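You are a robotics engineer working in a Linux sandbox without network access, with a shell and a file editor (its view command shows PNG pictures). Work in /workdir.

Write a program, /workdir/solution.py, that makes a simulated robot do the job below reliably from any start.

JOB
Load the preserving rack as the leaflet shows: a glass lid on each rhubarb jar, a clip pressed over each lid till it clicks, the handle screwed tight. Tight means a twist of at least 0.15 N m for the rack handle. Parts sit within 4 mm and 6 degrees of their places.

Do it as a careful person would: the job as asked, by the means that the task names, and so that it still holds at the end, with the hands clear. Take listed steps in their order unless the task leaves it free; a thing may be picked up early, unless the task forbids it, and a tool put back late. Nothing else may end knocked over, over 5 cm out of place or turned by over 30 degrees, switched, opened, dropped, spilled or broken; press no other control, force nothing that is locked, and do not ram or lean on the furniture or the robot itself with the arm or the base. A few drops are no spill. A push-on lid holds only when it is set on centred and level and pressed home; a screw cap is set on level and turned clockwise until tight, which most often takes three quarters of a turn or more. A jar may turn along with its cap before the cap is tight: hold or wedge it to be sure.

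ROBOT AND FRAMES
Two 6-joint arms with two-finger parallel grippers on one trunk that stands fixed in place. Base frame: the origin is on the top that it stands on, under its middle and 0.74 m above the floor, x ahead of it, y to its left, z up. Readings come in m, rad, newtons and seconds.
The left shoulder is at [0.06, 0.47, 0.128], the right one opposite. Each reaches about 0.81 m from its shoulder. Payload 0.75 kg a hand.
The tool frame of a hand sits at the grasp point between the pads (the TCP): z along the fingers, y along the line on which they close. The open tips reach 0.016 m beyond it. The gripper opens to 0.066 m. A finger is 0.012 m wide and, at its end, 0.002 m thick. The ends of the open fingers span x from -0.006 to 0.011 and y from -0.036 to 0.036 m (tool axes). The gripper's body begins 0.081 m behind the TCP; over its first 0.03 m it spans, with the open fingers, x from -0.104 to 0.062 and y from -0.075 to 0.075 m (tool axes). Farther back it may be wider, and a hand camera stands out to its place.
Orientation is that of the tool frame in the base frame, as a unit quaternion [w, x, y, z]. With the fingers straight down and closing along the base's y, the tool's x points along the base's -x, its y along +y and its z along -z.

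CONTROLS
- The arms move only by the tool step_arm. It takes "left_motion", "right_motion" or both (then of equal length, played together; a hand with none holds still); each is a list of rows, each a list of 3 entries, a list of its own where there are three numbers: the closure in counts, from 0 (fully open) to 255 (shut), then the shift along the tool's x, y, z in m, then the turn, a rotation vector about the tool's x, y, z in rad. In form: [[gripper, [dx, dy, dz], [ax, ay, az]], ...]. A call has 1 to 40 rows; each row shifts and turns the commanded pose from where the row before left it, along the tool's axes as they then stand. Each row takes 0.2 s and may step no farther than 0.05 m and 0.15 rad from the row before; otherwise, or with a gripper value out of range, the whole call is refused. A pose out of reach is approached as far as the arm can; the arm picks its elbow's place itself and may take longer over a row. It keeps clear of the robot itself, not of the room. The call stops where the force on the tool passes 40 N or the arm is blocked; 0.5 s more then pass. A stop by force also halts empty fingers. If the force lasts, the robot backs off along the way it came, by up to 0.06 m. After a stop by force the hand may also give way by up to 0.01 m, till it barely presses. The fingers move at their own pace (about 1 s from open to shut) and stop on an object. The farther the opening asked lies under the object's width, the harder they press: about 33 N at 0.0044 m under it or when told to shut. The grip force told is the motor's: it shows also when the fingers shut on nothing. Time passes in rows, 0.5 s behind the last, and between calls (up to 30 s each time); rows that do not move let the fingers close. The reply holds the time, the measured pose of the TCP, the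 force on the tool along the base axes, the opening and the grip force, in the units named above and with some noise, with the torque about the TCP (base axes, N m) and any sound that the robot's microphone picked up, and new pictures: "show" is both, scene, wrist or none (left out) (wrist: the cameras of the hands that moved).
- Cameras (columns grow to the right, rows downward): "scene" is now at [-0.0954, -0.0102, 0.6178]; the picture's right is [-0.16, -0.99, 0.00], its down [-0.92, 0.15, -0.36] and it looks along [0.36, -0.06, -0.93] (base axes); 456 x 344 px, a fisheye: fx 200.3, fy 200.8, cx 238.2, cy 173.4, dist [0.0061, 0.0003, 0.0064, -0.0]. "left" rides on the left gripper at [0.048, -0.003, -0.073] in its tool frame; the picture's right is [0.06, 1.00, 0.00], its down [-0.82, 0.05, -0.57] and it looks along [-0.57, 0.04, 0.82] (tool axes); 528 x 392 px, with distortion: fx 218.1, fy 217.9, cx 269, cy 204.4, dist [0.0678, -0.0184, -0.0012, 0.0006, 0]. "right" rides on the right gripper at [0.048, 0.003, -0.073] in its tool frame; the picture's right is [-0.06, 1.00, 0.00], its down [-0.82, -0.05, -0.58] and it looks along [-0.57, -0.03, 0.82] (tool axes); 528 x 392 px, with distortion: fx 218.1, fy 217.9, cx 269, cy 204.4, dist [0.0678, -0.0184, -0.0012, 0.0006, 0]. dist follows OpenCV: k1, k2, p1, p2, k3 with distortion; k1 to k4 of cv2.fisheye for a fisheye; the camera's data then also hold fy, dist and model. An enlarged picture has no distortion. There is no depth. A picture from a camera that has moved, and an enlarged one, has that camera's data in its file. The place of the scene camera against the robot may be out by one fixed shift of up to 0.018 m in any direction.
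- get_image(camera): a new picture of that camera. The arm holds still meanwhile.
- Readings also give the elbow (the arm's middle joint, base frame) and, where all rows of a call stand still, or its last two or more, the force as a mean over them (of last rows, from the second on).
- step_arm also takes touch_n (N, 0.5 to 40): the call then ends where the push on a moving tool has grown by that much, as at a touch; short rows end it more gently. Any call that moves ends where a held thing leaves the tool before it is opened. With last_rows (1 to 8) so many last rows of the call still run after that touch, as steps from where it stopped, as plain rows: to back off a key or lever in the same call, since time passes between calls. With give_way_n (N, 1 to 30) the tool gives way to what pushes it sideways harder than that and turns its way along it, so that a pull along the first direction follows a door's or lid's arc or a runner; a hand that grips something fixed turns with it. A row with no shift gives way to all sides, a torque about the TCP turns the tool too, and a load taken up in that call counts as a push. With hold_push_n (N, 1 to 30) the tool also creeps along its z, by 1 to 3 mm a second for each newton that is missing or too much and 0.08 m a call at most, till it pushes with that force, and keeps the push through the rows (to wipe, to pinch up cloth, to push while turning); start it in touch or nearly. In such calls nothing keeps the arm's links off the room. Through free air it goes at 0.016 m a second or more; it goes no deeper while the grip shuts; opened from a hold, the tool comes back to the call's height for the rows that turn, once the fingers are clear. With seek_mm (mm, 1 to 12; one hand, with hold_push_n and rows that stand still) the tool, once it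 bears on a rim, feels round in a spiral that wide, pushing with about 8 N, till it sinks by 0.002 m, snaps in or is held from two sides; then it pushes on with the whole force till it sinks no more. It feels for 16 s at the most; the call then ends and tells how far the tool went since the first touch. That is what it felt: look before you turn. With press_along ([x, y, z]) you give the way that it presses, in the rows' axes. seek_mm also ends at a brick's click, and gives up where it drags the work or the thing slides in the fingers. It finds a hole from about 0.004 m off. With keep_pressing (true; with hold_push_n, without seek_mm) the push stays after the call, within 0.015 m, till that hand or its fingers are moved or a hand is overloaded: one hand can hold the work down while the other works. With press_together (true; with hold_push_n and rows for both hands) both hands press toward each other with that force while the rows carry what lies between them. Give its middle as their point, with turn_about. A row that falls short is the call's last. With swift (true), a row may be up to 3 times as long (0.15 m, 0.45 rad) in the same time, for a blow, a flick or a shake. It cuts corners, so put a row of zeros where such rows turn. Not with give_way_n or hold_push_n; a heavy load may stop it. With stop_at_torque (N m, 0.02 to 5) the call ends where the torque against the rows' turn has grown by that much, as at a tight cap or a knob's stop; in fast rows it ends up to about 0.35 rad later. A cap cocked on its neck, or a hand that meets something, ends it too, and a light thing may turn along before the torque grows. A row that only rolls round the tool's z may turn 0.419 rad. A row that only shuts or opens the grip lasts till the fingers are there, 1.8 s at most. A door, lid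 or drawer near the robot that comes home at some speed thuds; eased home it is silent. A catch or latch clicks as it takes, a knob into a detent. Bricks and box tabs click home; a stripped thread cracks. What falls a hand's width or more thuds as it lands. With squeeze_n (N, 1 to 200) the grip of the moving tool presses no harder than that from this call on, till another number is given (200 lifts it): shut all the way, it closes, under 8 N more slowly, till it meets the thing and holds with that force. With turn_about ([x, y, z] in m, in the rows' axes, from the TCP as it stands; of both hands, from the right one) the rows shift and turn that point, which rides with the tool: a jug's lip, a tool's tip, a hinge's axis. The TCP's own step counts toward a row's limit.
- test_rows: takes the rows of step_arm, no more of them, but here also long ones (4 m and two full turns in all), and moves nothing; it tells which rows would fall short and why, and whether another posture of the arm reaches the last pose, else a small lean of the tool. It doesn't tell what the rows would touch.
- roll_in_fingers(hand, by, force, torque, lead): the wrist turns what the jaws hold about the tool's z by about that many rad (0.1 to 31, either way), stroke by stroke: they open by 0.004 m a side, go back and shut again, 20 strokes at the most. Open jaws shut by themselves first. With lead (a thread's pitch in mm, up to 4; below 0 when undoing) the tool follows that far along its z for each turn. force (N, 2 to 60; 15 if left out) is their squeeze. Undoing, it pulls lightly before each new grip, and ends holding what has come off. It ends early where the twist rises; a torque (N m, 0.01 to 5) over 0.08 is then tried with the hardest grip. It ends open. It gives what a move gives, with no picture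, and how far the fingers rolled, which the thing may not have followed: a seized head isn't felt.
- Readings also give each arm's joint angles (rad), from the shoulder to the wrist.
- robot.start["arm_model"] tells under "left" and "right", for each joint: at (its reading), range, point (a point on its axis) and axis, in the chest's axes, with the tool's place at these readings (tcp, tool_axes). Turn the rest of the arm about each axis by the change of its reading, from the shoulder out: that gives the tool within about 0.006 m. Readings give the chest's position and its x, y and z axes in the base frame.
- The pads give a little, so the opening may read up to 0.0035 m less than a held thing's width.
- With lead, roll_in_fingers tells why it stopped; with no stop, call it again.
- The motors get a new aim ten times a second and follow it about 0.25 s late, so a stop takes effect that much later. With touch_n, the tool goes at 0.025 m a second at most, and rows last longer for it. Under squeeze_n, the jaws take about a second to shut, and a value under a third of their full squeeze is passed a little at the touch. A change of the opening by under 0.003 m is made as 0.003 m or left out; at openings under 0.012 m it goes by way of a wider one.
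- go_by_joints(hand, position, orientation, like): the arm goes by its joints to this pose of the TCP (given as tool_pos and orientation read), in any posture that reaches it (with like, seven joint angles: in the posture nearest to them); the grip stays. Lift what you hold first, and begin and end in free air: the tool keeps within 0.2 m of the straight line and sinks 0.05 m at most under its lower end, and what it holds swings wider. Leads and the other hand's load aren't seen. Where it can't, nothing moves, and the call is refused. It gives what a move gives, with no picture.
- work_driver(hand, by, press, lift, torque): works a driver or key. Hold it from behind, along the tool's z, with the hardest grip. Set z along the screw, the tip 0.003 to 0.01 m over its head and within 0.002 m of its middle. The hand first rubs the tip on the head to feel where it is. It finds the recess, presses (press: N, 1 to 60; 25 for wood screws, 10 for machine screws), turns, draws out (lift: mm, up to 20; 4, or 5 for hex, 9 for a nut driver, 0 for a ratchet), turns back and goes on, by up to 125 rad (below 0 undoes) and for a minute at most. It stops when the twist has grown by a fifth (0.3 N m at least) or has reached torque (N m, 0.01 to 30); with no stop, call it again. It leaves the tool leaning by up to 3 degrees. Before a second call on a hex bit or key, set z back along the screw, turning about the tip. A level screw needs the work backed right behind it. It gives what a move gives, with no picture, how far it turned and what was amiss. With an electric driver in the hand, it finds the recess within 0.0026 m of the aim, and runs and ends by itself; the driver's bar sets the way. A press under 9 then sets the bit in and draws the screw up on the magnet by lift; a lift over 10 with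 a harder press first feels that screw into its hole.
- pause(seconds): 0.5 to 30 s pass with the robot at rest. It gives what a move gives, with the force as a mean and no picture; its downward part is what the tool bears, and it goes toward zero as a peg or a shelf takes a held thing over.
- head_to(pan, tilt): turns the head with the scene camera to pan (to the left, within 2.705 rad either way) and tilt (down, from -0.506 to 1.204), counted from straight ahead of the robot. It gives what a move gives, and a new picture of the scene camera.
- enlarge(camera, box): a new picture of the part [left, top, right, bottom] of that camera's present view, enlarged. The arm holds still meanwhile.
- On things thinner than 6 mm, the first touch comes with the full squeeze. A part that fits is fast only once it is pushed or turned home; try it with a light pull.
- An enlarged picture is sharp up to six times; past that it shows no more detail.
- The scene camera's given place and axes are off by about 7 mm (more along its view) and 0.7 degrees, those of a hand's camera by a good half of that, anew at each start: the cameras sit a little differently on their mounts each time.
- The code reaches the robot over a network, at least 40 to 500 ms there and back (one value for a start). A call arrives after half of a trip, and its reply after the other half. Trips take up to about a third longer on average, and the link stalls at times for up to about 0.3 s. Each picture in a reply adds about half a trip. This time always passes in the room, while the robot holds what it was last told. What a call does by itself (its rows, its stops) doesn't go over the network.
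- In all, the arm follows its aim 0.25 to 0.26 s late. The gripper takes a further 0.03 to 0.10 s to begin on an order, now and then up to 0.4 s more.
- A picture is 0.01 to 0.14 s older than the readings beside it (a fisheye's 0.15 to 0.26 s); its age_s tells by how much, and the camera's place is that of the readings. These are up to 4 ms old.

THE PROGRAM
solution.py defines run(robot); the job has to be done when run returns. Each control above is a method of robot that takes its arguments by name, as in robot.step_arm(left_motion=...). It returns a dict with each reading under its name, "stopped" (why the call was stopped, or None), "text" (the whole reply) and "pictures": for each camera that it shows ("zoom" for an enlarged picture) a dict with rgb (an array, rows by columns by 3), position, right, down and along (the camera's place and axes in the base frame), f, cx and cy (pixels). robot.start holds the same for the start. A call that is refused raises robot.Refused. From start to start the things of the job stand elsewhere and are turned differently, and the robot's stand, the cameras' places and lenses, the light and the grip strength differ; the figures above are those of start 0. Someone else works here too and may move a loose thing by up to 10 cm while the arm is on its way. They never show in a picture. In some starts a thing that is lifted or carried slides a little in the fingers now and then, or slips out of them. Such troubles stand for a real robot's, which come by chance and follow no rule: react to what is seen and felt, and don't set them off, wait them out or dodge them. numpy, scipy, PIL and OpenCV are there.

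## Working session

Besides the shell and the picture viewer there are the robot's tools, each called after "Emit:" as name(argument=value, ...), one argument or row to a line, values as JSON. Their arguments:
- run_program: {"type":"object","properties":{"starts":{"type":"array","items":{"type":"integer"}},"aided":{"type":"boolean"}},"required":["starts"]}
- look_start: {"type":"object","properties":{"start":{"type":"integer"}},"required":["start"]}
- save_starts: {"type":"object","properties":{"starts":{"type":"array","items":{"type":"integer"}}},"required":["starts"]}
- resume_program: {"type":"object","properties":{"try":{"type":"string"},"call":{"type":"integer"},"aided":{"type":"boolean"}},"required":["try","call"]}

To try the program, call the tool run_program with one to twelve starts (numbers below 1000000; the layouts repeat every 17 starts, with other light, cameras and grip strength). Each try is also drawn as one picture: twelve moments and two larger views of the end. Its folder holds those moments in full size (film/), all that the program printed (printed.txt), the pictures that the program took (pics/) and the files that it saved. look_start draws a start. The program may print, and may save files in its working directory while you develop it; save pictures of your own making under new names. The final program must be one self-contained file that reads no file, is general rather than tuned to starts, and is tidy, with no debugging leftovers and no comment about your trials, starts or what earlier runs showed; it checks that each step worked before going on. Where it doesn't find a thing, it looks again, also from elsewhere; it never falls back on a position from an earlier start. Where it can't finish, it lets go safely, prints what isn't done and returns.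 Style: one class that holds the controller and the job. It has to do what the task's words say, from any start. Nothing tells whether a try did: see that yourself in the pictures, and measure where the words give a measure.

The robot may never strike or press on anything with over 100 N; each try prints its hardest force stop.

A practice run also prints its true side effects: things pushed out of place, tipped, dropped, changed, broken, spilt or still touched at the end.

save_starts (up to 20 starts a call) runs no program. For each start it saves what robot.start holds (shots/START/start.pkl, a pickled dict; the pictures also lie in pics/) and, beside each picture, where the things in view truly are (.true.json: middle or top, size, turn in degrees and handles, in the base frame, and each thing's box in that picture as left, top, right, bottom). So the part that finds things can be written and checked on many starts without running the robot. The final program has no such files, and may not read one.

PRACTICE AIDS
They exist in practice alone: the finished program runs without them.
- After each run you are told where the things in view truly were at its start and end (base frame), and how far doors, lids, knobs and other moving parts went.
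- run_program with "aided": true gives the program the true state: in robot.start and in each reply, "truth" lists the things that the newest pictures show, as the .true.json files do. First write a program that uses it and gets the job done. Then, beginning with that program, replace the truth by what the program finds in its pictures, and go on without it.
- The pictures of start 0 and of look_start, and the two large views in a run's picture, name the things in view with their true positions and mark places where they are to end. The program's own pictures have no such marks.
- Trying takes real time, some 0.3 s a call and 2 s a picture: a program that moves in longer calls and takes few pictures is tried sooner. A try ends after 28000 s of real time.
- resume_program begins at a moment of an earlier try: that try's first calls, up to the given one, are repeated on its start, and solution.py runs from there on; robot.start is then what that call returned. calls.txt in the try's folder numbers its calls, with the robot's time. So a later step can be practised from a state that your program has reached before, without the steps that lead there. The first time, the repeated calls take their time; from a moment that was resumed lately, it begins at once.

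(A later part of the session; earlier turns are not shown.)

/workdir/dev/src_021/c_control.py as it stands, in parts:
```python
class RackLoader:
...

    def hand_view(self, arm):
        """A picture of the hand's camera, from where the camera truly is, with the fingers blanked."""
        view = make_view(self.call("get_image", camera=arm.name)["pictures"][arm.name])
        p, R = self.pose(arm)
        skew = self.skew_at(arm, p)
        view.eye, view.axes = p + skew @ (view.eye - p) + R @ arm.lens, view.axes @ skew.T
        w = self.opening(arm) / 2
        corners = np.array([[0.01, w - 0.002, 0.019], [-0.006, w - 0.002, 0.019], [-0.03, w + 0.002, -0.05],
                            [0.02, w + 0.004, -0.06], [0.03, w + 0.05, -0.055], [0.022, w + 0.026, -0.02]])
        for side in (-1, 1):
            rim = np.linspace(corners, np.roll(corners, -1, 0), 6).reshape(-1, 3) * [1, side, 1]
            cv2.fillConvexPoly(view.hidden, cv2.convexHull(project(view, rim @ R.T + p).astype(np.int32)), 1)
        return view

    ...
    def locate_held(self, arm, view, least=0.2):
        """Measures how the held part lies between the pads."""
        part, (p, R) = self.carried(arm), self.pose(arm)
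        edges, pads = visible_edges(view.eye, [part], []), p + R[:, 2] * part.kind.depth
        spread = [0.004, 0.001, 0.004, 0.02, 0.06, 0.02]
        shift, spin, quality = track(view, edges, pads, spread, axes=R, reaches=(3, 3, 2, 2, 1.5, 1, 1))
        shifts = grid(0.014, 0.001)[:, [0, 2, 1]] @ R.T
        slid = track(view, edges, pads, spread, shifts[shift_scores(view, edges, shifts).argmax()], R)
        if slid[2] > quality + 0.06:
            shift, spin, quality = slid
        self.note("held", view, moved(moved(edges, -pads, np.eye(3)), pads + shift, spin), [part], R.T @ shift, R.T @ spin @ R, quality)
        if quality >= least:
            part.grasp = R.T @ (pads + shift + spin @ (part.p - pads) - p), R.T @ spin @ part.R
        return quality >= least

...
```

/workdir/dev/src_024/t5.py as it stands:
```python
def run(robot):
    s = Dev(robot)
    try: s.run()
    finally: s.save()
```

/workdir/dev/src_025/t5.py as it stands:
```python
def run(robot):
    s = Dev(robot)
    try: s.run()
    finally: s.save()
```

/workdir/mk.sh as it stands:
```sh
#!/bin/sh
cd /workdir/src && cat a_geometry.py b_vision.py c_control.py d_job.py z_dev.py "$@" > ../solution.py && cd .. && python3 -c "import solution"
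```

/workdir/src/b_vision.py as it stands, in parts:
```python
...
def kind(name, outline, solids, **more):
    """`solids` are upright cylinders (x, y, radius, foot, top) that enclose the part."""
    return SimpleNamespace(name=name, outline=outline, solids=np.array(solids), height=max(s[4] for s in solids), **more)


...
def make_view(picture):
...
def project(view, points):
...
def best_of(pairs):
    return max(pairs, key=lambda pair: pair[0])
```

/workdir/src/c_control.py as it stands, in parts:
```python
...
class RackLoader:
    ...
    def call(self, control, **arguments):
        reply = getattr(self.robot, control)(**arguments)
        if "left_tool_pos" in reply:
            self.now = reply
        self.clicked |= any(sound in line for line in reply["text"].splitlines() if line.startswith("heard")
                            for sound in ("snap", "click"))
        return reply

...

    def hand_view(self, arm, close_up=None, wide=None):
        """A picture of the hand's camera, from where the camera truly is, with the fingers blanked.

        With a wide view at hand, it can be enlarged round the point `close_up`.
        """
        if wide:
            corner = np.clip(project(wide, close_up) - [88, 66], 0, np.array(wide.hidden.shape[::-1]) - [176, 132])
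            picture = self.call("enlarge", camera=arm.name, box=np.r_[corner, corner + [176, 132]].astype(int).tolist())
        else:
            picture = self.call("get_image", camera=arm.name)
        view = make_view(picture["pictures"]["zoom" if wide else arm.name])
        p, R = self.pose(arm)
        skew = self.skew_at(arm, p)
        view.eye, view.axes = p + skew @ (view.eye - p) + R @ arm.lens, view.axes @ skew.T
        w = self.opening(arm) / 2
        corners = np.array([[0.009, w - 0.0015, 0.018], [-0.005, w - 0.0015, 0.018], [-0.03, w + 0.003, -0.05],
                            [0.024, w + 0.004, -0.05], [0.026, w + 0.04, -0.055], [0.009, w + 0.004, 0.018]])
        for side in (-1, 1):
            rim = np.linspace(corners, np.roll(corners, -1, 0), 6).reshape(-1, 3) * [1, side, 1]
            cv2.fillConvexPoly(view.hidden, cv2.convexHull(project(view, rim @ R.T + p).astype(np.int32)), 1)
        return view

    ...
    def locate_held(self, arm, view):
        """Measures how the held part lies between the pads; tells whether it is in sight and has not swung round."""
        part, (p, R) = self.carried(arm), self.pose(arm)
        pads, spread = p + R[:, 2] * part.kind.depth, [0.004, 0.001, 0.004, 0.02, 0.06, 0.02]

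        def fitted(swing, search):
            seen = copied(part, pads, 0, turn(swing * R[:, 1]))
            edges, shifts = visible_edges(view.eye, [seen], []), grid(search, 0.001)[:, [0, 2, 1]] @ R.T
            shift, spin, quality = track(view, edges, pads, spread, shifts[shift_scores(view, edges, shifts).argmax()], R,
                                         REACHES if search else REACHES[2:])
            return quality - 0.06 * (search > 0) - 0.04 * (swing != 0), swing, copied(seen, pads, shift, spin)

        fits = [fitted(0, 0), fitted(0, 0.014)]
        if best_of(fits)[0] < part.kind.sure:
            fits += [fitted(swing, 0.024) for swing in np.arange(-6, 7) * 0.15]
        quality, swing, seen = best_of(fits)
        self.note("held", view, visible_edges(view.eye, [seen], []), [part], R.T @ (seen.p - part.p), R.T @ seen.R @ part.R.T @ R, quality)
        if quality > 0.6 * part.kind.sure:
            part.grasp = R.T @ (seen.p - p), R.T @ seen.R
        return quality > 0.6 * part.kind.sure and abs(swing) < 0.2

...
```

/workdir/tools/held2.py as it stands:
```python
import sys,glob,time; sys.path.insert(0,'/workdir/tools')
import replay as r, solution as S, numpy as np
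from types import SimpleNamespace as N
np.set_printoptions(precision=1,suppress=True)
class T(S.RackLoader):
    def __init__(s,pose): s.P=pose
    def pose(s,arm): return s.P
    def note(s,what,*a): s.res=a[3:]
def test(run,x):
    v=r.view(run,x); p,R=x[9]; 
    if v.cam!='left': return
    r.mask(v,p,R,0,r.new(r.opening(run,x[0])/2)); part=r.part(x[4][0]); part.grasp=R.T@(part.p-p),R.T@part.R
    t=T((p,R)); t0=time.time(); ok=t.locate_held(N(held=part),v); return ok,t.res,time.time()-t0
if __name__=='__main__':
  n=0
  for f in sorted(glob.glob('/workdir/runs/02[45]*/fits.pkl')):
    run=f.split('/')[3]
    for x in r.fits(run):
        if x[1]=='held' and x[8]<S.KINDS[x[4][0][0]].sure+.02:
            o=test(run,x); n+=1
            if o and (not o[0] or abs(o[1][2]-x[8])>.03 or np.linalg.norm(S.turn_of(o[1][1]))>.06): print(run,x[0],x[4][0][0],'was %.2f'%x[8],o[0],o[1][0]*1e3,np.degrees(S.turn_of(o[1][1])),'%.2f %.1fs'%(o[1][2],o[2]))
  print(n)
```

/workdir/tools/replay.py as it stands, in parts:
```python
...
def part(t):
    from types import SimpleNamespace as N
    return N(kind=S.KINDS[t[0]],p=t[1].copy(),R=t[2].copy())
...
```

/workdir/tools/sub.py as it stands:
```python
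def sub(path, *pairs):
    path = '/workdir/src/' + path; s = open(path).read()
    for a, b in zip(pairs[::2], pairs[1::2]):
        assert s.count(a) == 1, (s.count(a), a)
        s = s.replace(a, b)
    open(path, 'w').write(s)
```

```bash
cd /workdir; head -c 29000 src/d_job.py
```

```text
    # ------------------------------------------------------------ picking up and putting down

    @staticmethod
    def grasp_point(part, R):
        """Where the TCP belongs.  Leaning fingers take a clip higher, so that their edges clear its strip."""
        forward = R[:, 2] * FLAT * (part.kind is CLIP)
        return part.p + UP * (part.kind.grip + 0.006 * norm(forward)) + 0.003 * forward - R[:, 2] * part.kind.depth

    def grasp_axes(self, arm, part):
        """The least leaning way to take the part that is in reach and clear of its neighbours, and its cost."""
        toward, obstacles = bearing(arm.name, part.p), self.obstacles(but=part)
        if part.kind is CLIP:
            headings = yaw_of(part.R) + np.array([-np.pi / 2, np.pi / 2])
        else:
            headings = toward + np.radians(np.arange(-90, 91, 15))
        lift = 0.06 if part.kind is HANDLE else 0.025
        options = [(np.inf, hand_axes(toward))]
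        for heading in headings:
            for lean in np.radians(np.arange(0, 73, 2.5)):
                R = hand_axes(heading, lean)
                p = self.grasp_point(part, R)
                if in_reach(arm.name, p, R) and in_reach(arm.name, p + lift * UP, R):
                    jam = self.intrusion(p + gripper_points(FULL_OPENING) @ R.T, obstacles, 0.006) + 0.004
                    options.append((lean + 0.15 * abs(wrap(heading - toward)) + 60 * max(jam, 0), R))
                    break
        return min(options, key=lambda option: option[0])

    def reach_for(self, arm, part):
        """Brings the open fingers round the part, looking twice on the way."""
        of_kind = part.kind
        above = UP * (of_kind.height - of_kind.grip + 0.024 - of_kind.depth)
        cost, R = self.grasp_axes(arm, part)
        if cost == np.inf:
            raise RuntimeError(f"the {of_kind.name} is out of reach")
        self.travel(arm, self.grasp_point(part, R) + above - 0.04 * R[:, 2], R)
        self.locate(arm, self.hand_view(arm), [part], part.p + UP * of_kind.mark, 0.026, SURE)
        R = self.grasp_axes(arm, part)[1]
        self.glide(arm, [(self.grasp_point(part, R) + above, R)], 0.015)
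        self.locate(arm, self.hand_view(arm), [part], part.p + UP * of_kind.mark, 0.006, SURE)
        if of_kind is CLIP:
            self.grip(arm, 0.036)
        R = self.grasp_axes(arm, part)[1]
        goal = self.grasp_point(part, R)
        self.glide(arm, [(goal + 0.7 * above, R)], 0.008)
        self.steer(arm, np.zeros(3), goal + 0.7 * above, 0.001, 0.004)
        self.steer(arm, np.zeros(3), goal, 0.001, 0.0012)

    def shut_on(self, arm, part):
        self.grip(arm, 0)
        self.note("grip", part.kind.name, round(self.opening(arm), 4), np.degrees(tilt_of(-self.pose(arm)[1])).round())
        if abs(self.opening(arm) - part.kind.width) > min(0.005, part.kind.width / 2):
            raise RuntimeError(f"the fingers missed the {part.kind.name}")

    def pick(self, arm, part):
        self.reach_for(arm, part)
        p, R = self.pose(arm)
        self.shut_on(arm, part)
        slide = R[:, 1] * (R[:, 1] @ (p - part.p - UP * part.kind.grip))
        arm.held, part.grasp = part, (R.T @ (part.p + slide - p), R.T @ part.R)
        if part.kind is not HANDLE and norm((part.p - self.rack.p)[:2]) > 0.12:
            self.vacated.append(part.p)
        self.shift(arm, UP * (0.052 if part.kind is HANDLE else 0.016), 0.006)
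        self.check_grasp(arm, self.hand_view(arm))

    def check_grasp(self, arm, view):
        if not self.locate_held(arm, view):
            raise RuntimeError(f"the {arm.held.kind.name} has shifted in the fingers")

    def let_go(self, arm):
        """Opens the fingers and draws them back."""
        narrow = self.opening(arm) < 0.04
        if arm.held:
            self.carried(arm).R = about_z(yaw_of(arm.held.R))
        arm.held = None
        self.grip(arm, self.opening(arm) + 0.017 if narrow else FULL_OPENING)
        p, R = self.pose(arm)
        clear = [(p - 0.045 * R[:, 2], R)]
        self.glide(arm, clear, 0.01)
        if not arm.aim_known:
            self.fix_aim(arm)
            self.glide(arm, clear, 0.01)
        if narrow:
            self.grip(arm, FULL_OPENING)

    @staticmethod
    def holding_pose(arm, foot, yaw):
        """The pose of the tool that has the held part upright at that place."""
        p, R = arm.held.grasp
        R = about_z(yaw) @ R.T
        return foot - R @ p, R

    def placing_yaw(self, arm, foot, hover, yaws=None):
        """The turn of the held part with which the hand has most room and ease at that place."""
        obstacles, options = self.obstacles(), []
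        for yaw in np.radians(np.arange(0, 360, 10)) if yaws is None else yaws:
            p, R = self.holding_pose(arm, foot, yaw)
            jam = self.intrusion(p + gripper_points(FULL_OPENING)[4:] @ R.T, obstacles, 0.006) + 0.006
            twist = wrap(heading_of(R) - bearing(arm.name, foot))
            wrist_straight = max(0.45 - joints_for(arm.name, p, R)[4], 0)
            far = sum(not in_reach(arm.name, p + height * UP, R) for height in (0, hover))
            awkward = not all(in_reach(arm.name, *pose) for pose in between(self.pose(arm), (p, R), 0.04, 0.12))
            options.append((abs(twist) + 200 * max(jam, 0) + 4 * wrist_straight + 10 * far + 2 * awkward, yaw))
        return min(options)[1]

    def lower(self, arm, z, doubt, least_step=0.0025, least_lag=0.0025):
        """Lowers the held part in steps until it bears on something; returns how far over z that is.

        Within `doubt` of z the steps are small, and it goes no farther than that under z.  Friction
        alone can hold the hand back, so the higher it stalls, the farther it has to lag.
        """
        p, R = self.pose(arm)
        over = self.carried(arm).p[2] - z
        while over > -doubt:
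            step = np.clip(over - doubt, least_step, 0.008)
            p = p - step * UP
            self.glide(arm, [(p, R)], 0.004, learn=False)
            before, over = over, self.carried(arm).p[2] - z
            if before - over < 0.3 * step and self.pose(arm)[0][2] - p[2] > np.clip(over, least_lag, 0.007):
                break
        self.note("lowered", round(over * 1e3, 1))
        return over

    def free_spots(self, part):
        """Places on the part's own board from which others have been taken."""
        others = self.obstacles(but=part)
        return [spot for spot in self.vacated if np.all(norm(others[:, :2] - spot[:2]) > others[:, 2] + 0.045)]

    def put_down(self, arm, spot):
        for _ in range(2):
            self.travel(arm, *self.holding_pose(arm, spot + 0.02 * UP, self.placing_yaw(arm, spot, 0.02)))
            if self.locate_held(arm, self.hand_view(arm)):
                break
        self.lower(arm, spot[2], 0.012, least_lag=0.005)
        self.let_go(arm)

    def bring_near(self, part):
        """Moves a part that is too far for the left hand's upright grasp to a nearer place."""
        spots = [spot for spot in self.free_spots(part) if norm(spot - part.p) < 0.3 and
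                 norm(spot - SHOULDER["left"]) < norm(part.p - SHOULDER["left"]) - 0.02]
        if spots:
            arm = min((self.left, self.right), key=lambda arm: self.grasp_axes(arm, part)[0])
            if arm is self.right:
                self.rest(self.left)
            self.pick(arm, part)
            self.put_down(arm, min(spots, key=lambda spot: norm(spot - SHOULDER["left"])))
            if arm is self.right:
                self.rest(arm)

    def take(self, of_kind):
        """Picks up the handiest loose part of the kind with the left hand."""
        parts = [part for part in self.loose if part.kind is of_kind]
        if not parts:
            raise RuntimeError(f"no {of_kind.name} is in sight")
        part = min(parts, key=lambda part: self.grasp_axes(self.left, part)[0] + norm(part.p - SHOULDER["left"]))
        if self.grasp_axes(self.left, part)[0] > of_kind.lean:
            self.bring_near(part)
        self.pick(self.left, part)

    # ------------------------------------------------------------ loading the rack

    def on_rack(self, point):
        return self.rack.p + self.rack.R @ point

    def seat(self, slot, of_kind):
        """Where the foot of the slot's next part belongs."""
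        middle = slot.parts[-1].p if slot.parts else self.on_rack(slot.point)
        return middle * FLAT + UP * (self.rack.p[2] + of_kind.seat + 0.0015)

    def look_at_rack(self, point=np.zeros(3)):
        arm = self.left
        height = max(part.p[2] + part.kind.height for part in self.assembly()) + 0.09
        heading = bearing(arm.name, self.on_rack(point))
        self.travel(arm, self.on_rack(point) + about_z(heading) @ [-0.02, 0, height], hand_axes(heading, 0.1))
        view = self.hand_view(arm)
        self.locate_rack(view, point + CUP_RIM * UP, 0.03)
        return view

    def seat_yaws(self, of_kind):
        """Clips lie along the rack; the handle is held so that the camera sees between the jars to its foot."""
        if of_kind is CLIP:
            return yaw_of(self.rack.R) + np.array([0, np.pi])
        if of_kind is HANDLE:
            return yaw_of(self.rack.R) - heading_of(self.left.held.grasp[1].T) + np.arange(4) * np.pi / 2

    def hover(self, slot):
        """Brings the held part just over its seat, looking at both."""
        arm, part = self.left, self.left.held
        of_kind = part.kind
        heights = (0.1, 0.05, 0.015, 0.004) if of_kind is HANDLE else (0.022, 0.016, 0.005)

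        def over_seat(height):
            return self.seat(slot, of_kind) + UP * (of_kind.entry + height)

        for _ in range(TRIES):
            yaw = self.placing_yaw(arm, self.seat(slot, of_kind), of_kind.entry + heights[0], self.seat_yaws(of_kind))
            self.travel(arm, *self.holding_pose(arm, over_seat(heights[0]), yaw))
            yaw -= yaw_of(self.rack.R)
            for height in heights[1:]:
                view = self.hand_view(arm)
                self.check_grasp(arm, view)
                self.locate_rack(view, slot.point + UP * (of_kind.seat + of_kind.entry), 0.012 if height == heights[1] else 0)
                if norm((self.carried(arm).p - over_seat(0))[:2]) > 0.02:
                    break
                self.glide(arm, [self.holding_pose(arm, over_seat(height), yaw + yaw_of(self.rack.R))], 0.006)
                self.steer(arm, part.grasp[0], over_seat(height))
            else:
                return
        raise RuntimeError("the rack does not stay in its place")

    def press_clip(self):
        arm = self.left
        for force in (14, 22, 30):
            if not self.clicked:
                self.play(arm, self.still(arm, 10), hold_push_n=force, press_along=(self.pose(arm)[1].T @ -UP).tolist())
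                self.lose_aim(arm)
                self.note("pressed", force, self.clicked)
        return self.clicked

    def find_stud(self):
        """Sinks the handle's foot onto the stud; tells whether it is on.

        The pictures leave the distance along the line of sight in doubt.  A touch on the stud, off its
        middle, settles that and gives the height under which the foot can only have sunk.
        """
        arm, handle = self.left, self.left.held
        top = self.seat(self.stud, HANDLE) + UP * HANDLE.entry
        sight = top - self.hand_view(arm).eye
        level = about_z(np.arctan2(sight[1], sight[0]))
        self.steer(arm, handle.grasp[0], top + level @ [0.0045, 0, 0.005])
        over = self.lower(arm, top[2], 0.006, 0.0015)
        self.note("down", self.stud)
        if abs(over) > 0.006:
            return False
        top = top + sight * over / sight[2]
        for along, across in (0, 0), (-1, 0), (1, 0), (0, 1), (0, -1), (-2, 0), (-1, 1), (-1, -1), (1, 1), (1, -1), (2, 0):
            goal = top + level @ [0.0016 * along, 0.0016 * across, 0.003]
            self.shift(arm, 0.007 * UP, 0.004)
            if tilt_of(self.carried(arm).R) > 0.03:
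                self.glide(arm, [self.holding_pose(arm, goal + 0.002 * UP, yaw_of(handle.R))], 0.004)
            self.steer(arm, handle.grasp[0], goal, 0.0006, 0.0012)
            self.note("over", self.stud)
            self.lower(arm, top[2] - HANDLE.entry, 0.008, 0.0015)
            self.play(arm, self.still(arm, 5))
            sunk = self.carried(arm).p[2] < top[2] - 0.0024
            self.locate_held(arm, self.hand_view(arm))
            self.note("down", self.stud)
            if sunk and -0.007 < self.carried(arm).p[2] - top[2] < -0.002:
                return True
        return False

    def set_home(self, slot):
        """Brings the hovering part onto its seat; tells whether it got there."""
        of_kind = self.left.held.kind
        if of_kind is HANDLE:
            return self.find_stud()
        over = self.lower(self.left, self.seat(slot, of_kind)[2], 0.005)
        return over < max(0.0035, of_kind.entry / 2.5) and (of_kind is not CLIP or self.press_clip())

    def put(self, slot):
        """Puts the held part on its seat and lets go."""
        arm, of_kind = self.left, self.left.held.kind
        slot.tried, self.clicked = True, False
        for _ in range(TRIES):
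            self.hover(slot)
            self.note("over", slot)
            if self.set_home(slot):
                return self.let_go(arm)
            self.shift(arm, UP * (of_kind.entry + 0.012), 0.006)
        raise RuntimeError(f"the {of_kind.name} does not go home")

    def inspect(self, view, slot, part):
        """Looks for the part about the slot's seat; tells whether it is there, and whether it sits right.

        A picture tells little along the line of sight, so the part is taken to lie as near to the
        seat's height as that line allows.  A clip sits right if it has clicked.
        """
        part.p = self.seat(slot, part.kind)
        mark = part.p + UP * part.kind.mark
        shift, spin, quality = self.fit(view, [part], mark, 0.01, 0.06)
        sight = mark - view.eye
        offset = shift - sight * (shift[2] - np.clip(shift[2], -0.002, 0.002)) / sight[2]
        there = quality > part.kind.sure and shift[2] > -0.007
        right = there and norm(offset[:2]) < 0.0045 and shift[2] < 0.008 and tilt_of(spin) < 0.1
        if part.kind is CLIP:
            right = self.clicked
        if there:
            part.p, part.R = part.p + (np.clip(offset, -0.002, 0.002) if right else shift), about_z(yaw_of(spin)) @ part.R
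        self.note("inspect", part, shift * 1e3, offset * 1e3, np.degrees([tilt_of(spin), wrap(yaw_of(part.R) - yaw_of(self.rack.R), np.pi)]), round(quality, 2))
        return there, right

    def load(self, of_kind):
        """Puts one more part of the kind in its place, and checks that it sits there."""
        arm = self.left
        if of_kind is HANDLE:
            slot = self.stud
        else:
            source = np.mean([part.p for part in self.loose if part.kind is of_kind] or [self.rack.p], axis=0)
            slot = max(self.cups, key=lambda cup: (-len(cup.parts), cup.tried, norm(self.on_rack(cup.point) - source)))
        part, there, right = new_part(of_kind, self.seat(slot, of_kind), yaw_of(self.rack.R)), False, False
        if slot.tried:
            there, right = self.inspect(self.look_at_rack(slot.point), slot, part)
        if not right:
            if there:
                self.loose.append(part)
                self.pick(arm, part)
            else:
                self.take(of_kind)
            part = arm.held
            self.put(slot)
            view = self.hand_view(arm)
            self.locate_rack(view, slot.point + UP * of_kind.seat, 0)
            if not self.inspect(view, slot, part)[1] and not self.inspect(self.look_at_rack(slot.point), slot, part)[1]:
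                raise RuntimeError(f"the {of_kind.name} does not sit right")
        self.loose, slot.tried = without(self.loose, [part]), False
        slot.parts.append(part)

    def screw_handle(self):
        """Turns the handle clockwise, stroke by stroke, until it is tight."""
        arm, (handle,) = self.left, self.stud.parts
        R = hand_axes(bearing(arm.name, handle.p))
        self.travel(arm, self.grasp_point(handle, R) + 0.045 * UP, R)
        self.locate_rack(self.hand_view(arm), UP * HANDLE.grip, 0.01)
        knob = self.on_rack(UP * (HANDLE.seat + HANDLE.grip))
        self.glide(arm, [(knob + 0.03 * UP, R)], 0.008)
        self.steer(arm, np.zeros(3), knob + 0.03 * UP)
        self.steer(arm, np.zeros(3), knob)
        twists = [0.0]
        for _ in range(9):
            self.grip(arm, 0.05)
            self.roll(arm, -2.6 - self.read_joints(arm)[5])
            self.shut_on(arm, handle)
            while self.read_joints(arm)[5] < 2.45:
                step = np.clip(TIGHT + 0.03 - twists[-1], 0.07, 0.25)
                self.roll(arm, step)
                self.screwed += step
                twists.append(self.twist(arm))
                self.note("screw", round(self.screwed, 2), round(self.twist(arm), 3), self.pose(arm)[0] * 1e3, self.now["left_ft_force"])
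                if twists[-1] >= TIGHT or min(twists[-5:]) >= FIRM:
                    self.let_go(arm)
                    if self.screwed < THREAD:
                        raise RuntimeError("the handle jams before it is down")
                    self.look_at_rack()
                    return
        raise RuntimeError("the handle does not get tight")

    # ------------------------------------------------------------ the leaflet

    def find_leaflet(self):
        """Finds the leaflet, which may stand tipped back, round where it was last; returns it as seen."""
        middle = self.leaflet.p * FLAT if self.leaflet else np.array([0.25, 0.3, 0.0])
        for aside, tilt in (0, 1.1), (0.5, 1.2), (-0.5, 0.95):
            view, found = self.face(0.65 * np.arctan2(middle[1], middle[0]) + aside, tilt), []
            for tip in 0, -0.17:
                guess = SimpleNamespace(kind=LEAFLET, p=middle + 0.015 * UP, R=turn([tip, 0, 0]))
                for _, (leaflet,) in sightings(view, [guess], grid(0.24, 0.015), np.radians(np.arange(-12, 97, 6)), count=4):
                    for _ in range(3):
                        shift, spin, quality = track(view, visible_edges(view.eye, [leaflet], []), leaflet.p,
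                                                     [0.02] * 3 + [0.07, 0.03, 0.05], axes=leaflet.R)
                        leaflet.p, leaflet.R = leaflet.p + shift, spin @ leaflet.R
                    found.append((quality, leaflet))
            quality, leaflet = best_of(found)
            self.note("leaflet", view, quality, leaflet)
            if quality > SURE:
                if tilt_of(leaflet.R) < 0.06:
                    leaflet.R = about_z(yaw_of(leaflet.R))
                drop = UP * (0.096 * np.sin(tilt_of(leaflet.R)) - leaflet.p[2])
                leaflet.p = leaflet.p + drop
                if not self.leaflet:
                    self.scene_shift, self.leaflet_home = drop, ((leaflet.p + 0.13 * leaflet.R[:, 2]) * FLAT, about_z(yaw_of(leaflet.R)))
                if not self.leaflet_known or norm(leaflet.p - self.leaflet.p) > 0.06:
                    self.leaflet = leaflet
                return leaflet
        raise RuntimeError("the leaflet is not in sight")

    def follow_lane(self, arm, p, R, height):
        """Takes the hand along the lane to where it holds the leaflet at that pose, or to a height above that."""
        self.fix_aim(arm)
        start, end = self.pose(arm)[0][0] + 0.02, p[0]
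        stops = [stop for stop in LANE if min(start, end) + 0.02 < stop[0][0] < max(start, end) - 0.02]
        stops = stops[::1 if start > end else -1] + [(p, R)]
        if arm.held:
            stops = [self.clear_place(*pose) for leg in zip([(arm.held.p * FLAT, about_z(yaw_of(arm.held.R)))] + stops, stops)
                     for pose in between(*leg, 0.04, 0.15)]
        poses = [(foot + axes @ RIDGE_GRASP + height * UP, axes @ RIDGE_AXES) for foot, axes in stops]
        if not arm.held:
            poses = [(np.maximum(place, [-1, -1, poses[-1][0][2]]), axes) for place, axes in self.raised_path(arm, poses)] + poses[-1:]
        self.glide(arm, poses, 0.022, learn=False)

    def move_leaflet(self, p, R):
        """Carries the leaflet by its ridge to that pose; the hand then knows its place better than the head."""
        arm, leaflet, self.leaflet_known = self.left, self.leaflet, False
        grasp = leaflet.p + leaflet.R @ RIDGE_GRASP, leaflet.R @ RIDGE_AXES
        self.follow_lane(arm, leaflet.p - 0.072 * grasp[1][:, 2], leaflet.R, 0)
        self.glide(arm, [grasp], 0.012, learn=False)
        self.shut_on(arm, leaflet)
        arm.held, leaflet.grasp = leaflet, (-RIDGE_AXES.T @ RIDGE_GRASP, RIDGE_AXES.T)
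        self.shift(arm, 0.036 * UP, learn=False)
        self.follow_lane(arm, p, R, 0.04)
        self.lower(arm, 0.002, 0.004)
        self.let_go(arm)
        self.shift(arm, 0.04 * UP, learn=False)
        self.leaflet_known = True

    def park_leaflet(self):
        self.find_leaflet()
        self.move_leaflet(*LANE[-1])

    def clear_place(self, p, R):
        """The pose nearest to the given one at which the leaflet's foot is clear of everything."""
        obstacles = np.vstack([self.obstacles(but=self.leaflet), [*SHOULDER["left"][:2], 0.105, 0], [0, 0, 0.06, 0]])
        options = []
        for angle in 0, -0.15, 0.15, -0.3, 0.3:
            axes, places = about_z(angle) @ R, p + grid(0.15, 0.005)
            local = (obstacles[:, :2] - places[:, None, :2]) @ axes[:2, :2]
            room = (norm(np.maximum(np.abs(local) - [0.21, 0.096], 0)) - obstacles[:, 2]).min(1)
            cost = norm(places - p) + 0.06 * abs(angle) + 10 * np.maximum(0.012 - room, 0)
            options.append((-cost.min(), (places[cost.argmin()], axes)))
        return best_of(options)[1]

    def return_leaflet(self):
        p, R = self.clear_place(*self.leaflet_home)
        self.note("place", (p - self.leaflet_home[0]) * 1e3, np.degrees(yaw_of(R) - yaw_of(self.leaflet_home[1])))
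        self.find_leaflet()
        self.move_leaflet(p, R)
        seen = self.find_leaflet()
        if norm(seen.p - p) > 0.03 or tilt_of(seen.R) > 0.06:
            self.leaflet_known = False
            raise RuntimeError("the leaflet is not back in its place")

    # ------------------------------------------------------------ the order of the steps

    def get_ready(self):
        for arm in self.left, self.right:
            self.fix_aim(arm)
            self.find_lens(arm)
        self.rest(self.right)
        p, R = self.pose(self.left)
        self.glide(self.left, [(p * FLAT + 0.34 * UP, R)])

    def take_stock(self):
        """Surveys the table, and corrects that by how far off the hand finds the rack to be."""
        self.withdraw()
        self.survey()
        seen = self.rack.p
        self.look_at_rack()
        self.find_lens(self.left)
        self.look_at_rack()
        error, (home, axes) = self.rack.p - seen, self.leaflet_home
        self.note("error", error * 1e3)
        if norm(error) < 0.045:
            self.scene_shift, self.leaflet_home = self.scene_shift + error, (home + error * FLAT, axes)
            self.leaflet.p = self.leaflet.p + self.leaflet.R[:, 0] * (axes[:, 0] @ error)
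            for part in self.loose:
                part.p = part.p + error * FLAT

    def free_hands(self):
        """Sets down what is held and takes the hands up, open."""
        for arm in self.left, self.right:
            if arm.held and arm.held.kind is not LEAFLET:
                self.shift(arm, 0.015 * UP, learn=False)
                spots = self.free_spots(arm.held)
                self.put_down(arm, min(spots or self.vacated, key=lambda spot: norm(spot - arm.held.p)))
            elif arm.held:
                self.lower(arm, 0.002, 0.004)
                self.let_go(arm)
            elif arm.jaws != OPEN or not arm.aim_known:
                self.let_go(arm)

    def withdraw(self):
        self.free_hands()
        self.rest(self.right)
        self.rest(self.left)

    def attempt(self, step, recover):
        """Tries the step until it works, recovering between the tries; tells whether it did."""
        for count in range(TRIES):
            try:
                if count:
                    recover()
                step()
                return True
            except (RuntimeError, self.robot.Refused) as trouble:
                print(f"At {self.now['time_s']:.0f} s: {trouble}.")
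                self.note("trouble", trouble)
        return False

    def run(self):
        steps = [(f"{of_kind.name} {number}", partial(self.load, of_kind)) for of_kind in (JAR, LID, CLIP) for number in (1, 2, 3, 4)]
        steps += [("setting the handle on", partial(self.load, HANDLE)), ("screwing the handle tight", self.screw_handle)]
        if all(self.attempt(step, self.withdraw) for step in (self.get_ready, self.park_leaflet, self.take_stock)):
            while steps and self.attempt(steps[0][1], self.take_stock):
                self.note("done", steps[0][0])
                steps.pop(0)
        undone = [name for name, _ in steps]
        self.attempt(self.withdraw, self.free_hands)
        if self.leaflet and not self.attempt(self.return_leaflet, self.withdraw):
            undone.append("putting the leaflet back")
            self.attempt(self.free_hands, self.free_hands)
        print("Not done: " + ", ".join(undone) + "." if undone else "The rack is loaded and its handle is tight.")
```

```bash
cd /workdir; tail -c +29001 src/d_job.py; cat src/z_dev.py
```

```text
import pickle, time, re, base64, zlib, io, traceback
np.set_printoptions(precision=1, suppress=True, linewidth=200)
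NAMES = {'rhubarb jar': JAR, 'glass lid': LID, 'spring clip': CLIP, 'rack handle': HANDLE, 'preserving rack': RACK, 'preserving rack leaflet': LEAFLET}
KINDS = {k.name: k for k in list(globals().values()) if isinstance(k, SimpleNamespace) and hasattr(k, 'solids')}
def dumps(o):
    f = io.BytesIO(); P = type('P', (pickle.Pickler,), {'persistent_id': lambda s, x: x.name if isinstance(x, SimpleNamespace) and hasattr(x, 'solids') else None}); P(f).dump(o); return base64.b64encode(zlib.compress(f.getvalue())).decode()
def loads(b): return type('U', (pickle.Unpickler,), {'persistent_load': lambda s, n: KINDS[n]})(io.BytesIO(zlib.decompress(base64.b64decode(b)))).load()
def draw(view, edges, scale=2):
    im = cv2.resize(((view.rgb[:, :, ::-1] / 255.) ** .75 * 255).astype(np.uint8), None, fx=scale, fy=scale, interpolation=cv2.INTER_CUBIC)
    u, _, ok = edge_pixels(view, edges[:, :3], edges[:, 3:6])
    for q, c in zip(u[ok], edges[ok, 6]): cv2.circle(im, tuple(int(z) for z in (q + .5) * scale), 1, [(0, 255, 255), (255, 0, 0), (0, 255, 0)][int(c)], -1)
    return im
class Dev(RackLoader):
    def __init__(s, robot):
        super().__init__(robot); s.log = []; s.marks = {}; s.text = open('notes.txt', 'w'); s.truth = robot.start.get('truth') or []; s.fits = []; s.last = None
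    def call(s, control, **k):
        r = super().call(control, **k)
        if r.get('truth'): s.truth = r['truth']
        s.log.append((control, k, {a: b for a, b in r.items() if a != 'pictures'}, {c: {a: b for a, b in p.items() if a != 'rgb'} for c, p in r.get('pictures', {}).items()}))
        if r.get('stopped'): s.say('STOPPED', r['stopped'])
        for line in r['text'].split('\n'):
            if not re.match(r'(left|right)_|time_s|chest|head pan|(left|right) joints allow|taken|stops so far|stopped|[\d.]+ times', line): s.say('TEXT', line[:400])
        return r
    def say(s, *a): print(len(s.log), *a, file=s.text, flush=True)
    def glide(s, arm, poses, *a, **k):
        p0 = s.pose(arm)[0]; super().glide(arm, poses, *a, **k); p, R = s.pose(arm); B = about_z(bearing(arm.name, p)).T
        s.say('  glide', arm.name[0], B @ (poses[-1][0] - p0) * 1e3, 'err', B @ (p - poses[-1][0]) * 1e3, 'trim', arm.trim * 1e3, 'F', np.array(s.now[arm.name + '_ft_force']))
    def note(s, what, *a):
        if what in ('locate', 'held'):
            view, edges, parts, shift, spin, q = a
            s.say(what, parts[0].kind.name, 'shift', shift * 1e3, 'turn', np.degrees(turn_of(spin)), 'q %.2f' % q, 'skew', np.degrees(turn_of(s.left.skew)))
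            cv2.imwrite('v%03d_%s_%s.jpg' % (len(s.log), what, parts[0].kind.name), draw(view, edges), [1, 80])
            s.fits.append((len(s.log), what, view.eye.copy(), view.axes.copy(), [(p.kind.name, p.p.copy(), p.R.copy()) for p in parts], [(p.kind.name, p.p.copy(), p.R.copy()) for p in s.parts()], shift, spin, q, s.pose(s.left)))
        elif what == 'leaflet':
            view, q, P = a; s.say('leaflet q %.2f' % q, P.p * 1e3, np.degrees([yaw_of(P.R), tilt_of(P.R)]), s.true(P))
            cv2.imwrite('v%03d_leaflet.jpg' % len(s.log), draw(view, visible_edges(view.eye, [P], [])), [1, 80])
        elif what == 'found': s.say('  found', a[1].kind.name, '%.2f' % a[0], a[1].p * 1e3)
        elif what in ('over', 'down'):
            arm = s.left; part = s.carried(arm)
            if part.kind is HANDLE:
                s.say('TRUE', s.true(part), s.true(s.rack))
            s.say(what, part.kind.name, (part.p - s.seat(a[0], part.kind)) * 1e3, 'tilt %.1f' % np.degrees(tilt_of(part.R)))
        elif what == 'inspect': s.say('inspect', a[0].kind.name, *a[1:], s.true(a[0]))
        elif what == 'done': s.play(s.left, s.still(s.left)); s.say('DONE', a[0], 't %.0f' % s.now['time_s']); s.mark(a[0])
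        elif what == 'trouble': s.say('TROUBLE', a[0], [f.name for f in traceback.extract_tb(a[0].__traceback__)][1:])
        else: s.say(what, *a)
    def save(s): pickle.dump(s.log, open('log.pkl', 'wb')); pickle.dump(s.marks, open('marks.pkl', 'wb')); pickle.dump(s.fits, open('fits.pkl', 'wb'))
    def mark(s, name):
        s.marks[name] = (len(s.log), dumps({k: v for k, v in s.__dict__.items() if k not in ('robot', 'now', 'log', 'text', 'marks', 'truth', 'fits')}))
    def restore(s, blob): s.__dict__.update(loads(blob))
    def true(s, part):
        T = [t for t in s.truth if NAMES.get(t['name']) is part.kind]
        if not T: return ''
        t = min(T, key=lambda t: norm(np.array(t['centre'][:2]) - part.p[:2])); return 'true %s foot %s yaw %s tilt %s' % (t['centre'][:2], t['foot_top_z'][0], t['yaw'], t['tilt'])
```

```bash
cd /workdir/src && cat > /tmp/e.py <<'E'
import sys; sys.path.insert(0,'/workdir/tools')
from sub import sub
sub('c_control.py', '''        fits = [fitted(0, 0), fitted(0, 0.014)]
        if best_of(fits)[0] < part.kind.sure:
''','''        fits, least = [fitted(0, 0), fitted(0, 0.014)], 0.6 * part.kind.sure
        if best_of(fits)[0] < least:
''','''        if quality > 0.6 * part.kind.sure:
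            part.grasp = R.T @ (seen.p - p), R.T @ seen.R
        return quality > 0.6 * part.kind.sure and abs(swing) < 0.2''','''        if quality >= least:
            part.grasp = R.T @ (seen.p - p), R.T @ seen.R
        return quality >= least and abs(swing) < 0.2''',
'''    def hand_view(self, arm, close_up=None, wide=None):
        """A picture of the hand's camera, from where the camera truly is, with the fingers blanked.

        With a wide view at hand, it can be enlarged round the point `close_up`.
        """
        if wide:
            corner = np.clip(project(wide, close_up) - [88, 66], 0, np.array(wide.hidden.shape[::-1]) - [176, 132])
            picture = self.call("enlarge", camera=arm.name, box=np.r_[corner, corner + [176, 132]].astype(int).tolist())
        else:
            picture = self.call("get_image", camera=arm.name)
        view = make_view(picture["pictures"]["zoom" if wide else arm.name])
''','''    def hand_view(self, arm):
        """A picture of the hand's camera, from where the camera truly is, with the fingers blanked."""
        view = make_view(self.call("get_image", camera=arm.name)["pictures"][arm.name])
''')
E
python3 /tmp/e.py && cd .. && ./mk.sh t5.py && time python3 tools/held2.py; cat tools/fake.py
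```

```text
024_start43 462 clip was 0.32 True [-3.  -0.1  2.8] [ 0.2  0.7 -0.6] 0.26 0.1s
025_start50 535 clip was 0.23 True [ 0.7 -0.6 -2.3] [0.2 0.2 0.2] 0.29 0.1s
025_start72 146 jar was 0.15 False [-41.5  -0.6   5.9] [  0.6 -36.4   0.2] 0.31 3.7s
025_start72 148 jar was 0.11 False [-41.2  -0.7   6.3] [  0.6 -35.9   0.1] 0.30 3.7s
025_start72 156 jar was 0.10 False [-35.4  -0.5   8.5] [  0.6 -30.    0.1] 0.32 4.1s
20
"""kinematic stand-in for the robot, to catch exceptions before a real try"""
import sys,pickle,copy,os,json,numpy as np
sys.path.insert(0,'/workdir'); import solution as S
from scipy.spatial.transform import Rotation
class Fake:
    Refused=type('R',(Exception,),{})
    def __init__(s,n):
        s.start=pickle.load(open(f'/workdir/shots/{n}/start.pkl','rb')); s.start['truth']=json.load(open(f'/workdir/shots/{n}/pics/000_scene.true.json'))['things']; s.r=dict(s.start); s.P={}; s.t=0; s.screw=0
        for h in('left','right'):
            w,x,y,z=s.r[h+'_orientation']; s.P[h]=(np.array(s.r[h+'_tool_pos']),Rotation.from_quat([x,y,z,w]).as_matrix())
        s.P0=dict(s.P); s.bad=[]
    def reply(s,text=''):
        r=dict(s.r); r.update(stopped=None,text=text,pictures={},time_s=s.t); r['left_wrist_torque']=[0,0,np.clip(s.screw-24,.05,.6)]
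        for h,(p,R) in s.P.items():
            x,y,z,w=Rotation.from_matrix(R).as_quat(); r[h+'_tool_pos']=p.tolist(); r[h+'_orientation']=[w,x,y,z]
            r[h+'_joint angles']=np.insert(S.joints_for(h,p,R)*([-1,1,1,-1,1,-1] if h=='left' else 1),2,0).tolist()
        return r
    def go_by_joints(s,hand,position,orientation): s.P[hand]=(np.array(position),s.P[hand][1]); return s.reply()
    def step_arm(s,**k):
        for h in s.P:
            for g,d,w in k.get(h+'_motion',[]):
                assert np.linalg.norm(d)<=.05 and (np.linalg.norm(w)<=.15 or not np.any(d) and abs(w[2])<=.419)
                p,R=s.P[h]; s.P[h]=(p+R@d,R@S.turn(w)); s.r[h+"_opening"]=s.width if g==255 else .066*(1-g/255); s.t+=.2
                if g==255 and not np.any(d): s.screw+=w[2]
                if not S.in_reach(h,*s.P[h]): s.bad.append((round(s.t),h,s.P[h][0].round(2),S.joints_for(h,*s.P[h]).round(1)))
        s.t+=.7
        return s.reply('heard: snap' if 'hold_push_n' in k else '')
    def head_to(s,**k): return s.reply()
    def enlarge(s,camera,box): return dict(text="",stopped=None,pictures={"zoom":s.get_image(camera)['pictures'][camera]})
    def get_image(s,camera):
        pic=dict(s.start['pictures'][camera])
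        if camera in s.P:
            p0,R0=s.P0[camera]; p,R=s.P[camera]; M=R@R0.T; pic['position']=p+M@(pic['position']-p0)
            for k in('right','down','along'): pic[k]=M@pic[k]
        return dict(text='',stopped=None,pictures={camera:pic})
if __name__=='__main__':
    os.makedirs('/tmp/fake',exist_ok=True); os.chdir('/tmp/fake'); C=S.RackLoader
    F=Fake(sys.argv[1]); F.width=.003; S.joint_lag=lambda h,q:(np.zeros(6),np.zeros(6))
    def wrapm(name,before=None,after=None):
        f=getattr(C,name)
        def g(s,*a,**k):
            x=before(s,*a) if before else None; r=f(s,*a,**k)
            return after(s,x,r) if after else r
        setattr(C,name,g)
    wrapm('shut_on',lambda s,arm,part:setattr(F,'width',part.kind.width))
    wrapm('fit',None,lambda s,x,r:(np.zeros(3),np.eye(3),.5))
    def keep(s,*a): return [(p,p.p) for p in s.loose]
    def back(s,x,r):
        for p,v in x: p.p=v
    wrapm('locate_held',lambda s,arm,v:(arm.held,arm.held.grasp),lambda s,x,r:setattr(x[0],'grasp',x[1]))
    N={'rhubarb jar':S.JAR,'glass lid':S.LID,'spring clip':S.CLIP,'rack handle':S.HANDLE,'preserving rack':S.RACK}
    def survey(s):
        P=[S.new_part(N[t['name']],[*t['centre'][:2],t['foot_top_z'][0]],np.radians(t['yaw'])) for t in F.start['truth'] if t['name'] in N]
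        s.rack=[p for p in P if p.kind is S.RACK][0]; s.loose=S.without(P,[s.rack]); s.loose+=[S.new_part(S.HOLDER,p.p) for p in P if p.kind is S.HANDLE]
    if len(sys.argv)>2: wrapm('survey',None,lambda s,x,r:survey(s))
    else: C.survey=survey
    fl=C.find_leaflet; C.find_leaflet=lambda s: s.leaflet or fl(s)
    S.run(F); print('time',F.t,len(F.bad),'rows out of reach',F.bad[::max(1,len(F.bad)//8)])
real	0m16.989s
user	0m16.493s
sys	0m0.976s
```

```bash
cd /workdir && sed -i "s/lambda s,x,r:setattr(x\[0\],'grasp',x\[1\]))/lambda s,x,r:setattr(x[0],'grasp',x[1]) or True)/" tools/fake.py && time python3 tools/fake.py 3; cat tools/sum.sh; cat src/t5.py
```

```text
At 724 s: the handle does not go home.
The rack is loaded and its handle is tight.
time 955.9000000000527 33 rows out of reach [(67, 'left', array([ 0.2, -0.1,  0.1]), array([-1.2,  0.8,  0.6,  0. ,  1.7,  0. ])), (68, 'left', array([ 0.2, -0.1,  0.1]), array([-1.2,  0.8,  0.7,  0. ,  1.6,  0. ])), (99, 'left', array([ 0.2, -0.1,  0.1]), array([-1.4,  0.8,  0.6,  0. ,  1.6,  0. ])), (101, 'left', array([ 0.2, -0.1,  0.1]), array([-1.4,  0.8,  0.7,  0. ,  1.5,  0. ])), (169, 'left', array([ 0.2, -0.1,  0.1]), array([-1.2,  0.8,  0.7,  0. ,  1.6,  0. ])), (239, 'left', array([ 0.2, -0.1,  0.1]), array([-1.2,  0.8,  0.7,  0. ,  1.6,  0. ])), (382, 'left', array([0.6, 0.4, 0.1]), array([-0.1,  0.8,  0.7, -0.1,  1.6,  0.9])), (383, 'left', array([0.6, 0.4, 0.1]), array([-0.1,  0.8,  0.7, -0.1,  1.5,  0.9])), (484, 'left', array([0.4, 0.1, 0.2]), array([-0.9,  0.7,  0.7, -0. ,  1.7, -0.4]))]
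#!/bin/sh
# sum.sh 024 : troubles of a batch
for d in /workdir/runs/$1_*; do echo "== $(basename $d) $(grep DONE $d/notes.txt | tail -1)"; grep -E "TROUBLE|heard: (thud|pop|crack)" $d/notes.txt | cut -c1-${2:-150} | head -${3:-6}; done
def run(robot):
    s = Dev(robot)
    try: s.run()
    finally: s.save()
real	3m5.046s
user	3m0.642s
sys	0m9.218s
```

Emit:
run_program(
  starts=[83,100,79,96,76,93,70,87,57,61],
  aided=true,
)

```text
start 83: the program ran to its end; ended at 1062 s after 646 calls; force stops 0; side effects: none; picture: runs/026_start83/film.png
truly, at the start (base frame, m): preserving rack middle [0.401, 0.15, 0.014], turned 55.0 degrees; rhubarb jar middle [0.204, -0.083, 0.047], turned 45.0 degrees; glass lid middle [0.619, 0.192, 0.018], turned 40.0 degrees; rhubarb jar middle [0.296, -0.041, 0.047], turned 13.0 degrees; glass lid middle [0.683, 0.259, 0.018], turned 40.0 degrees; rhubarb jar middle [0.245, -0.193, 0.047], turned 58.0 degrees; glass lid middle [0.558, 0.265, 0.018], turned 40.0 degrees; rhubarb jar middle [0.343, -0.141, 0.047], turned 25.0 degrees; glass lid middle [0.622, 0.331, 0.018], turned 40.0 degrees; spring clip middle [0.781, 0.302, 0.029], turned 44.0 degrees; spring clip middle [0.741, 0.349, 0.029], turned 35.0 degrees; spring clip middle [0.701, 0.397, 0.029], turned 42.0 degrees; spring clip middle [0.662, 0.444, 0.029], turned 37.0 degrees; rack handle middle [0.095, -0.099, 0.08], turned 33.0 degrees; preserving rack leaflet middle [0.148, 0.252, 0.133], turned 48.0 degrees; lid board middle [0.641, 0.321, 0.005], turned 40.0 degrees
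truly, at the end (base frame, m): preserving rack middle [0.401, 0.15, 0.014], turned 55.0 degrees; rhubarb jar middle [0.465, 0.162, 0.045], turned 87.0 degrees; glass lid middle [0.392, 0.215, 0.085], turned 28.0 degrees; rhubarb jar middle [0.391, 0.214, 0.045], turned 38.0 degrees; glass lid middle [0.466, 0.161, 0.085], turned 20.0 degrees; rhubarb jar middle [0.413, 0.088, 0.045], turned 76.0 degrees; glass lid middle [0.34, 0.141, 0.085], turned 13.0 degrees; rhubarb jar middle [0.339, 0.14, 0.045], turned 58.0 degrees; glass lid middle [0.412, 0.089, 0.085], turned 9.0 degrees; spring clip middle [0.781, 0.302, 0.029], turned 44.0 degrees; spring clip middle [0.391, 0.214, 0.088], turned 55.0 degrees; spring clip middle [0.413, 0.088, 0.088], turned 54.0 degrees; spring clip middle [0.339, 0.14, 0.088], turned 53.0 degrees; rack handle middle [0.095, -0.099, 0.08], turned 33.0 degrees; preserving rack leaflet middle [0.151, 0.256, 0.133], turned 52.0 degrees; jar board middle [0.228, -0.12, 0.025], turned 33.0 degrees
At 821 s: the left hand does not get there.
At 888 s: the left hand does not get there.
At 944 s: the left hand does not get there.
At 995 s: the left hand does not get there.
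Not done: clip 4, setting the handle on, screwing the handle tight.

start 100: the simulator could not run this start; take another

start 79: the simulator could not run this start; take another

start 96: the simulator could not run this start; take another

start 76: the program ran to its end; ended at 1037 s after 795 calls; force stops 0; side effects: none; picture: runs/026_start76/film.png
truly, at the start (base frame, m): preserving rack middle [0.354, 0.12, 0.014], turned 24.0 degrees; rhubarb jar middle [0.166, -0.11, 0.047], turned 59.0 degrees; glass lid middle [0.615, 0.142, 0.018], turned 45.0 degrees; rhubarb jar middle [0.245, -0.047, 0.047], turned 27.0 degrees; glass lid middle [0.673, 0.214, 0.018], turned 45.0 degrees; rhubarb jar middle [0.234, -0.206, 0.047], turned 72.0 degrees; glass lid middle [0.548, 0.21, 0.018], turned 45.0 degrees; rhubarb jar middle [0.316, -0.132, 0.047], turned 39.0 degrees; glass lid middle [0.606, 0.281, 0.018], turned 45.0 degrees; spring clip middle [0.768, 0.265, 0.029], turned 49.0 degrees; spring clip middle [0.724, 0.309, 0.029], turned 40.0 degrees; spring clip middle [0.68, 0.353, 0.029], turned 47.0 degrees; spring clip middle [0.637, 0.397, 0.029], turned 42.0 degrees; rack handle middle [0.065, -0.153, 0.08], turned 47.0 degrees; preserving rack leaflet middle [0.216, 0.272, 0.137], turned 62.0 degrees; jar board middle [0.199, -0.14, 0.025], turned 47.0 degrees
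truly, at the end (base frame, m): preserving rack middle [0.354, 0.12, 0.014], turned 24.0 degrees; rhubarb jar middle [0.296, 0.143, 0.045], turned 89.0 degrees; glass lid middle [0.378, 0.178, 0.085], turned 37.0 degrees; rhubarb jar middle [0.378, 0.178, 0.045], turned 56.0 degrees; glass lid middle [0.414, 0.096, 0.085], turned 18.0 degrees; rhubarb jar middle [0.331, 0.062, 0.045], turned 85.0 degrees; glass lid middle [0.297, 0.143, 0.085], turned 11.0 degrees; rhubarb jar middle [0.414, 0.096, 0.045], turned 71.0 degrees; glass lid middle [0.331, 0.062, 0.085], turned 1.0 degrees; spring clip middle [0.378, 0.178, 0.088], turned 25.0 degrees; spring clip middle [0.414, 0.096, 0.088], turned 26.0 degrees; spring clip middle [0.296, 0.143, 0.088], turned 24.0 degrees; spring clip middle [0.331, 0.062, 0.088], turned 24.0 degrees; rack handle middle [0.354, 0.12, 0.086], turned 74.0 degrees; preserving rack leaflet middle [0.198, 0.276, 0.137], turned 64.0 degrees; jar board middle [0.199, -0.14, 0.025], turned 47.0 degrees
The rack is loaded and its handle is tight.

start 93: the simulator could not run this start; take another

start 70: the simulator could not run this start; take another

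start 87: the simulator could not run this start; take another

start 57: the program ran to its end; ended at 1050 s after 742 calls; force stops 0; side effects: none; picture: runs/026_start57/film.png
truly, at the start (base frame, m): preserving rack middle [0.334, 0.105, 0.014], turned 63.0 degrees; rhubarb jar middle [0.176, -0.122, 0.047], turned 56.0 degrees; glass lid middle [0.575, 0.152, 0.018], turned 43.0 degrees; rhubarb jar middle [0.258, -0.063, 0.047], turned 24.0 degrees; glass lid middle [0.635, 0.222, 0.018], turned 43.0 degrees; rhubarb jar middle [0.238, -0.221, 0.047], turned 69.0 degrees; glass lid middle [0.51, 0.221, 0.018], turned 43.0 degrees; rhubarb jar middle [0.324, -0.152, 0.047], turned 36.0 degrees; glass lid middle [0.57, 0.291, 0.018], turned 43.0 degrees; spring clip middle [0.731, 0.271, 0.029], turned 47.0 degrees; spring clip middle [0.688, 0.316, 0.029], turned 38.0 degrees; spring clip middle [0.646, 0.361, 0.029], turned 45.0 degrees; spring clip middle [0.603, 0.406, 0.029], turned 40.0 degrees; rack handle middle [0.073, -0.159, 0.08], turned 44.0 degrees; preserving rack leaflet middle [0.219, 0.338, 0.133], turned 45.0 degrees; jar board middle [0.207, -0.154, 0.025], turned 44.0 degrees
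truly, at the end (base frame, m): preserving rack middle [0.334, 0.104, 0.014], turned 63.0 degrees; rhubarb jar middle [0.395, 0.124, 0.045], turned 85.0 degrees; glass lid middle [0.315, 0.163, 0.085], turned 23.0 degrees; rhubarb jar middle [0.315, 0.164, 0.045], turned 41.0 degrees; glass lid middle [0.396, 0.125, 0.085], turned 21.0 degrees; rhubarb jar middle [0.354, 0.043, 0.045], turned 102.0 degrees; glass lid middle [0.274, 0.086, 0.085], turned 13.0 degrees; rhubarb jar middle [0.274, 0.085, 0.045], turned 59.0 degrees; glass lid middle [0.354, 0.043, 0.085], turned 5.0 degrees; spring clip middle [0.395, 0.124, 0.088], turned 64.0 degrees; spring clip middle [0.315, 0.164, 0.088], turned 63.0 degrees; spring clip middle [0.354, 0.043, 0.088], turned 64.0 degrees; spring clip middle [0.274, 0.085, 0.088], turned 63.0 degrees; rack handle middle [0.334, 0.104, 0.086], turned 116.0 degrees; preserving rack leaflet middle [0.221, 0.331, 0.133], turned 47.0 degrees; jar board middle [0.207, -0.154, 0.025], turned 44.0 degrees
The rack is loaded and its handle is tight.

start 61: the simulator could not run this start; take another
```

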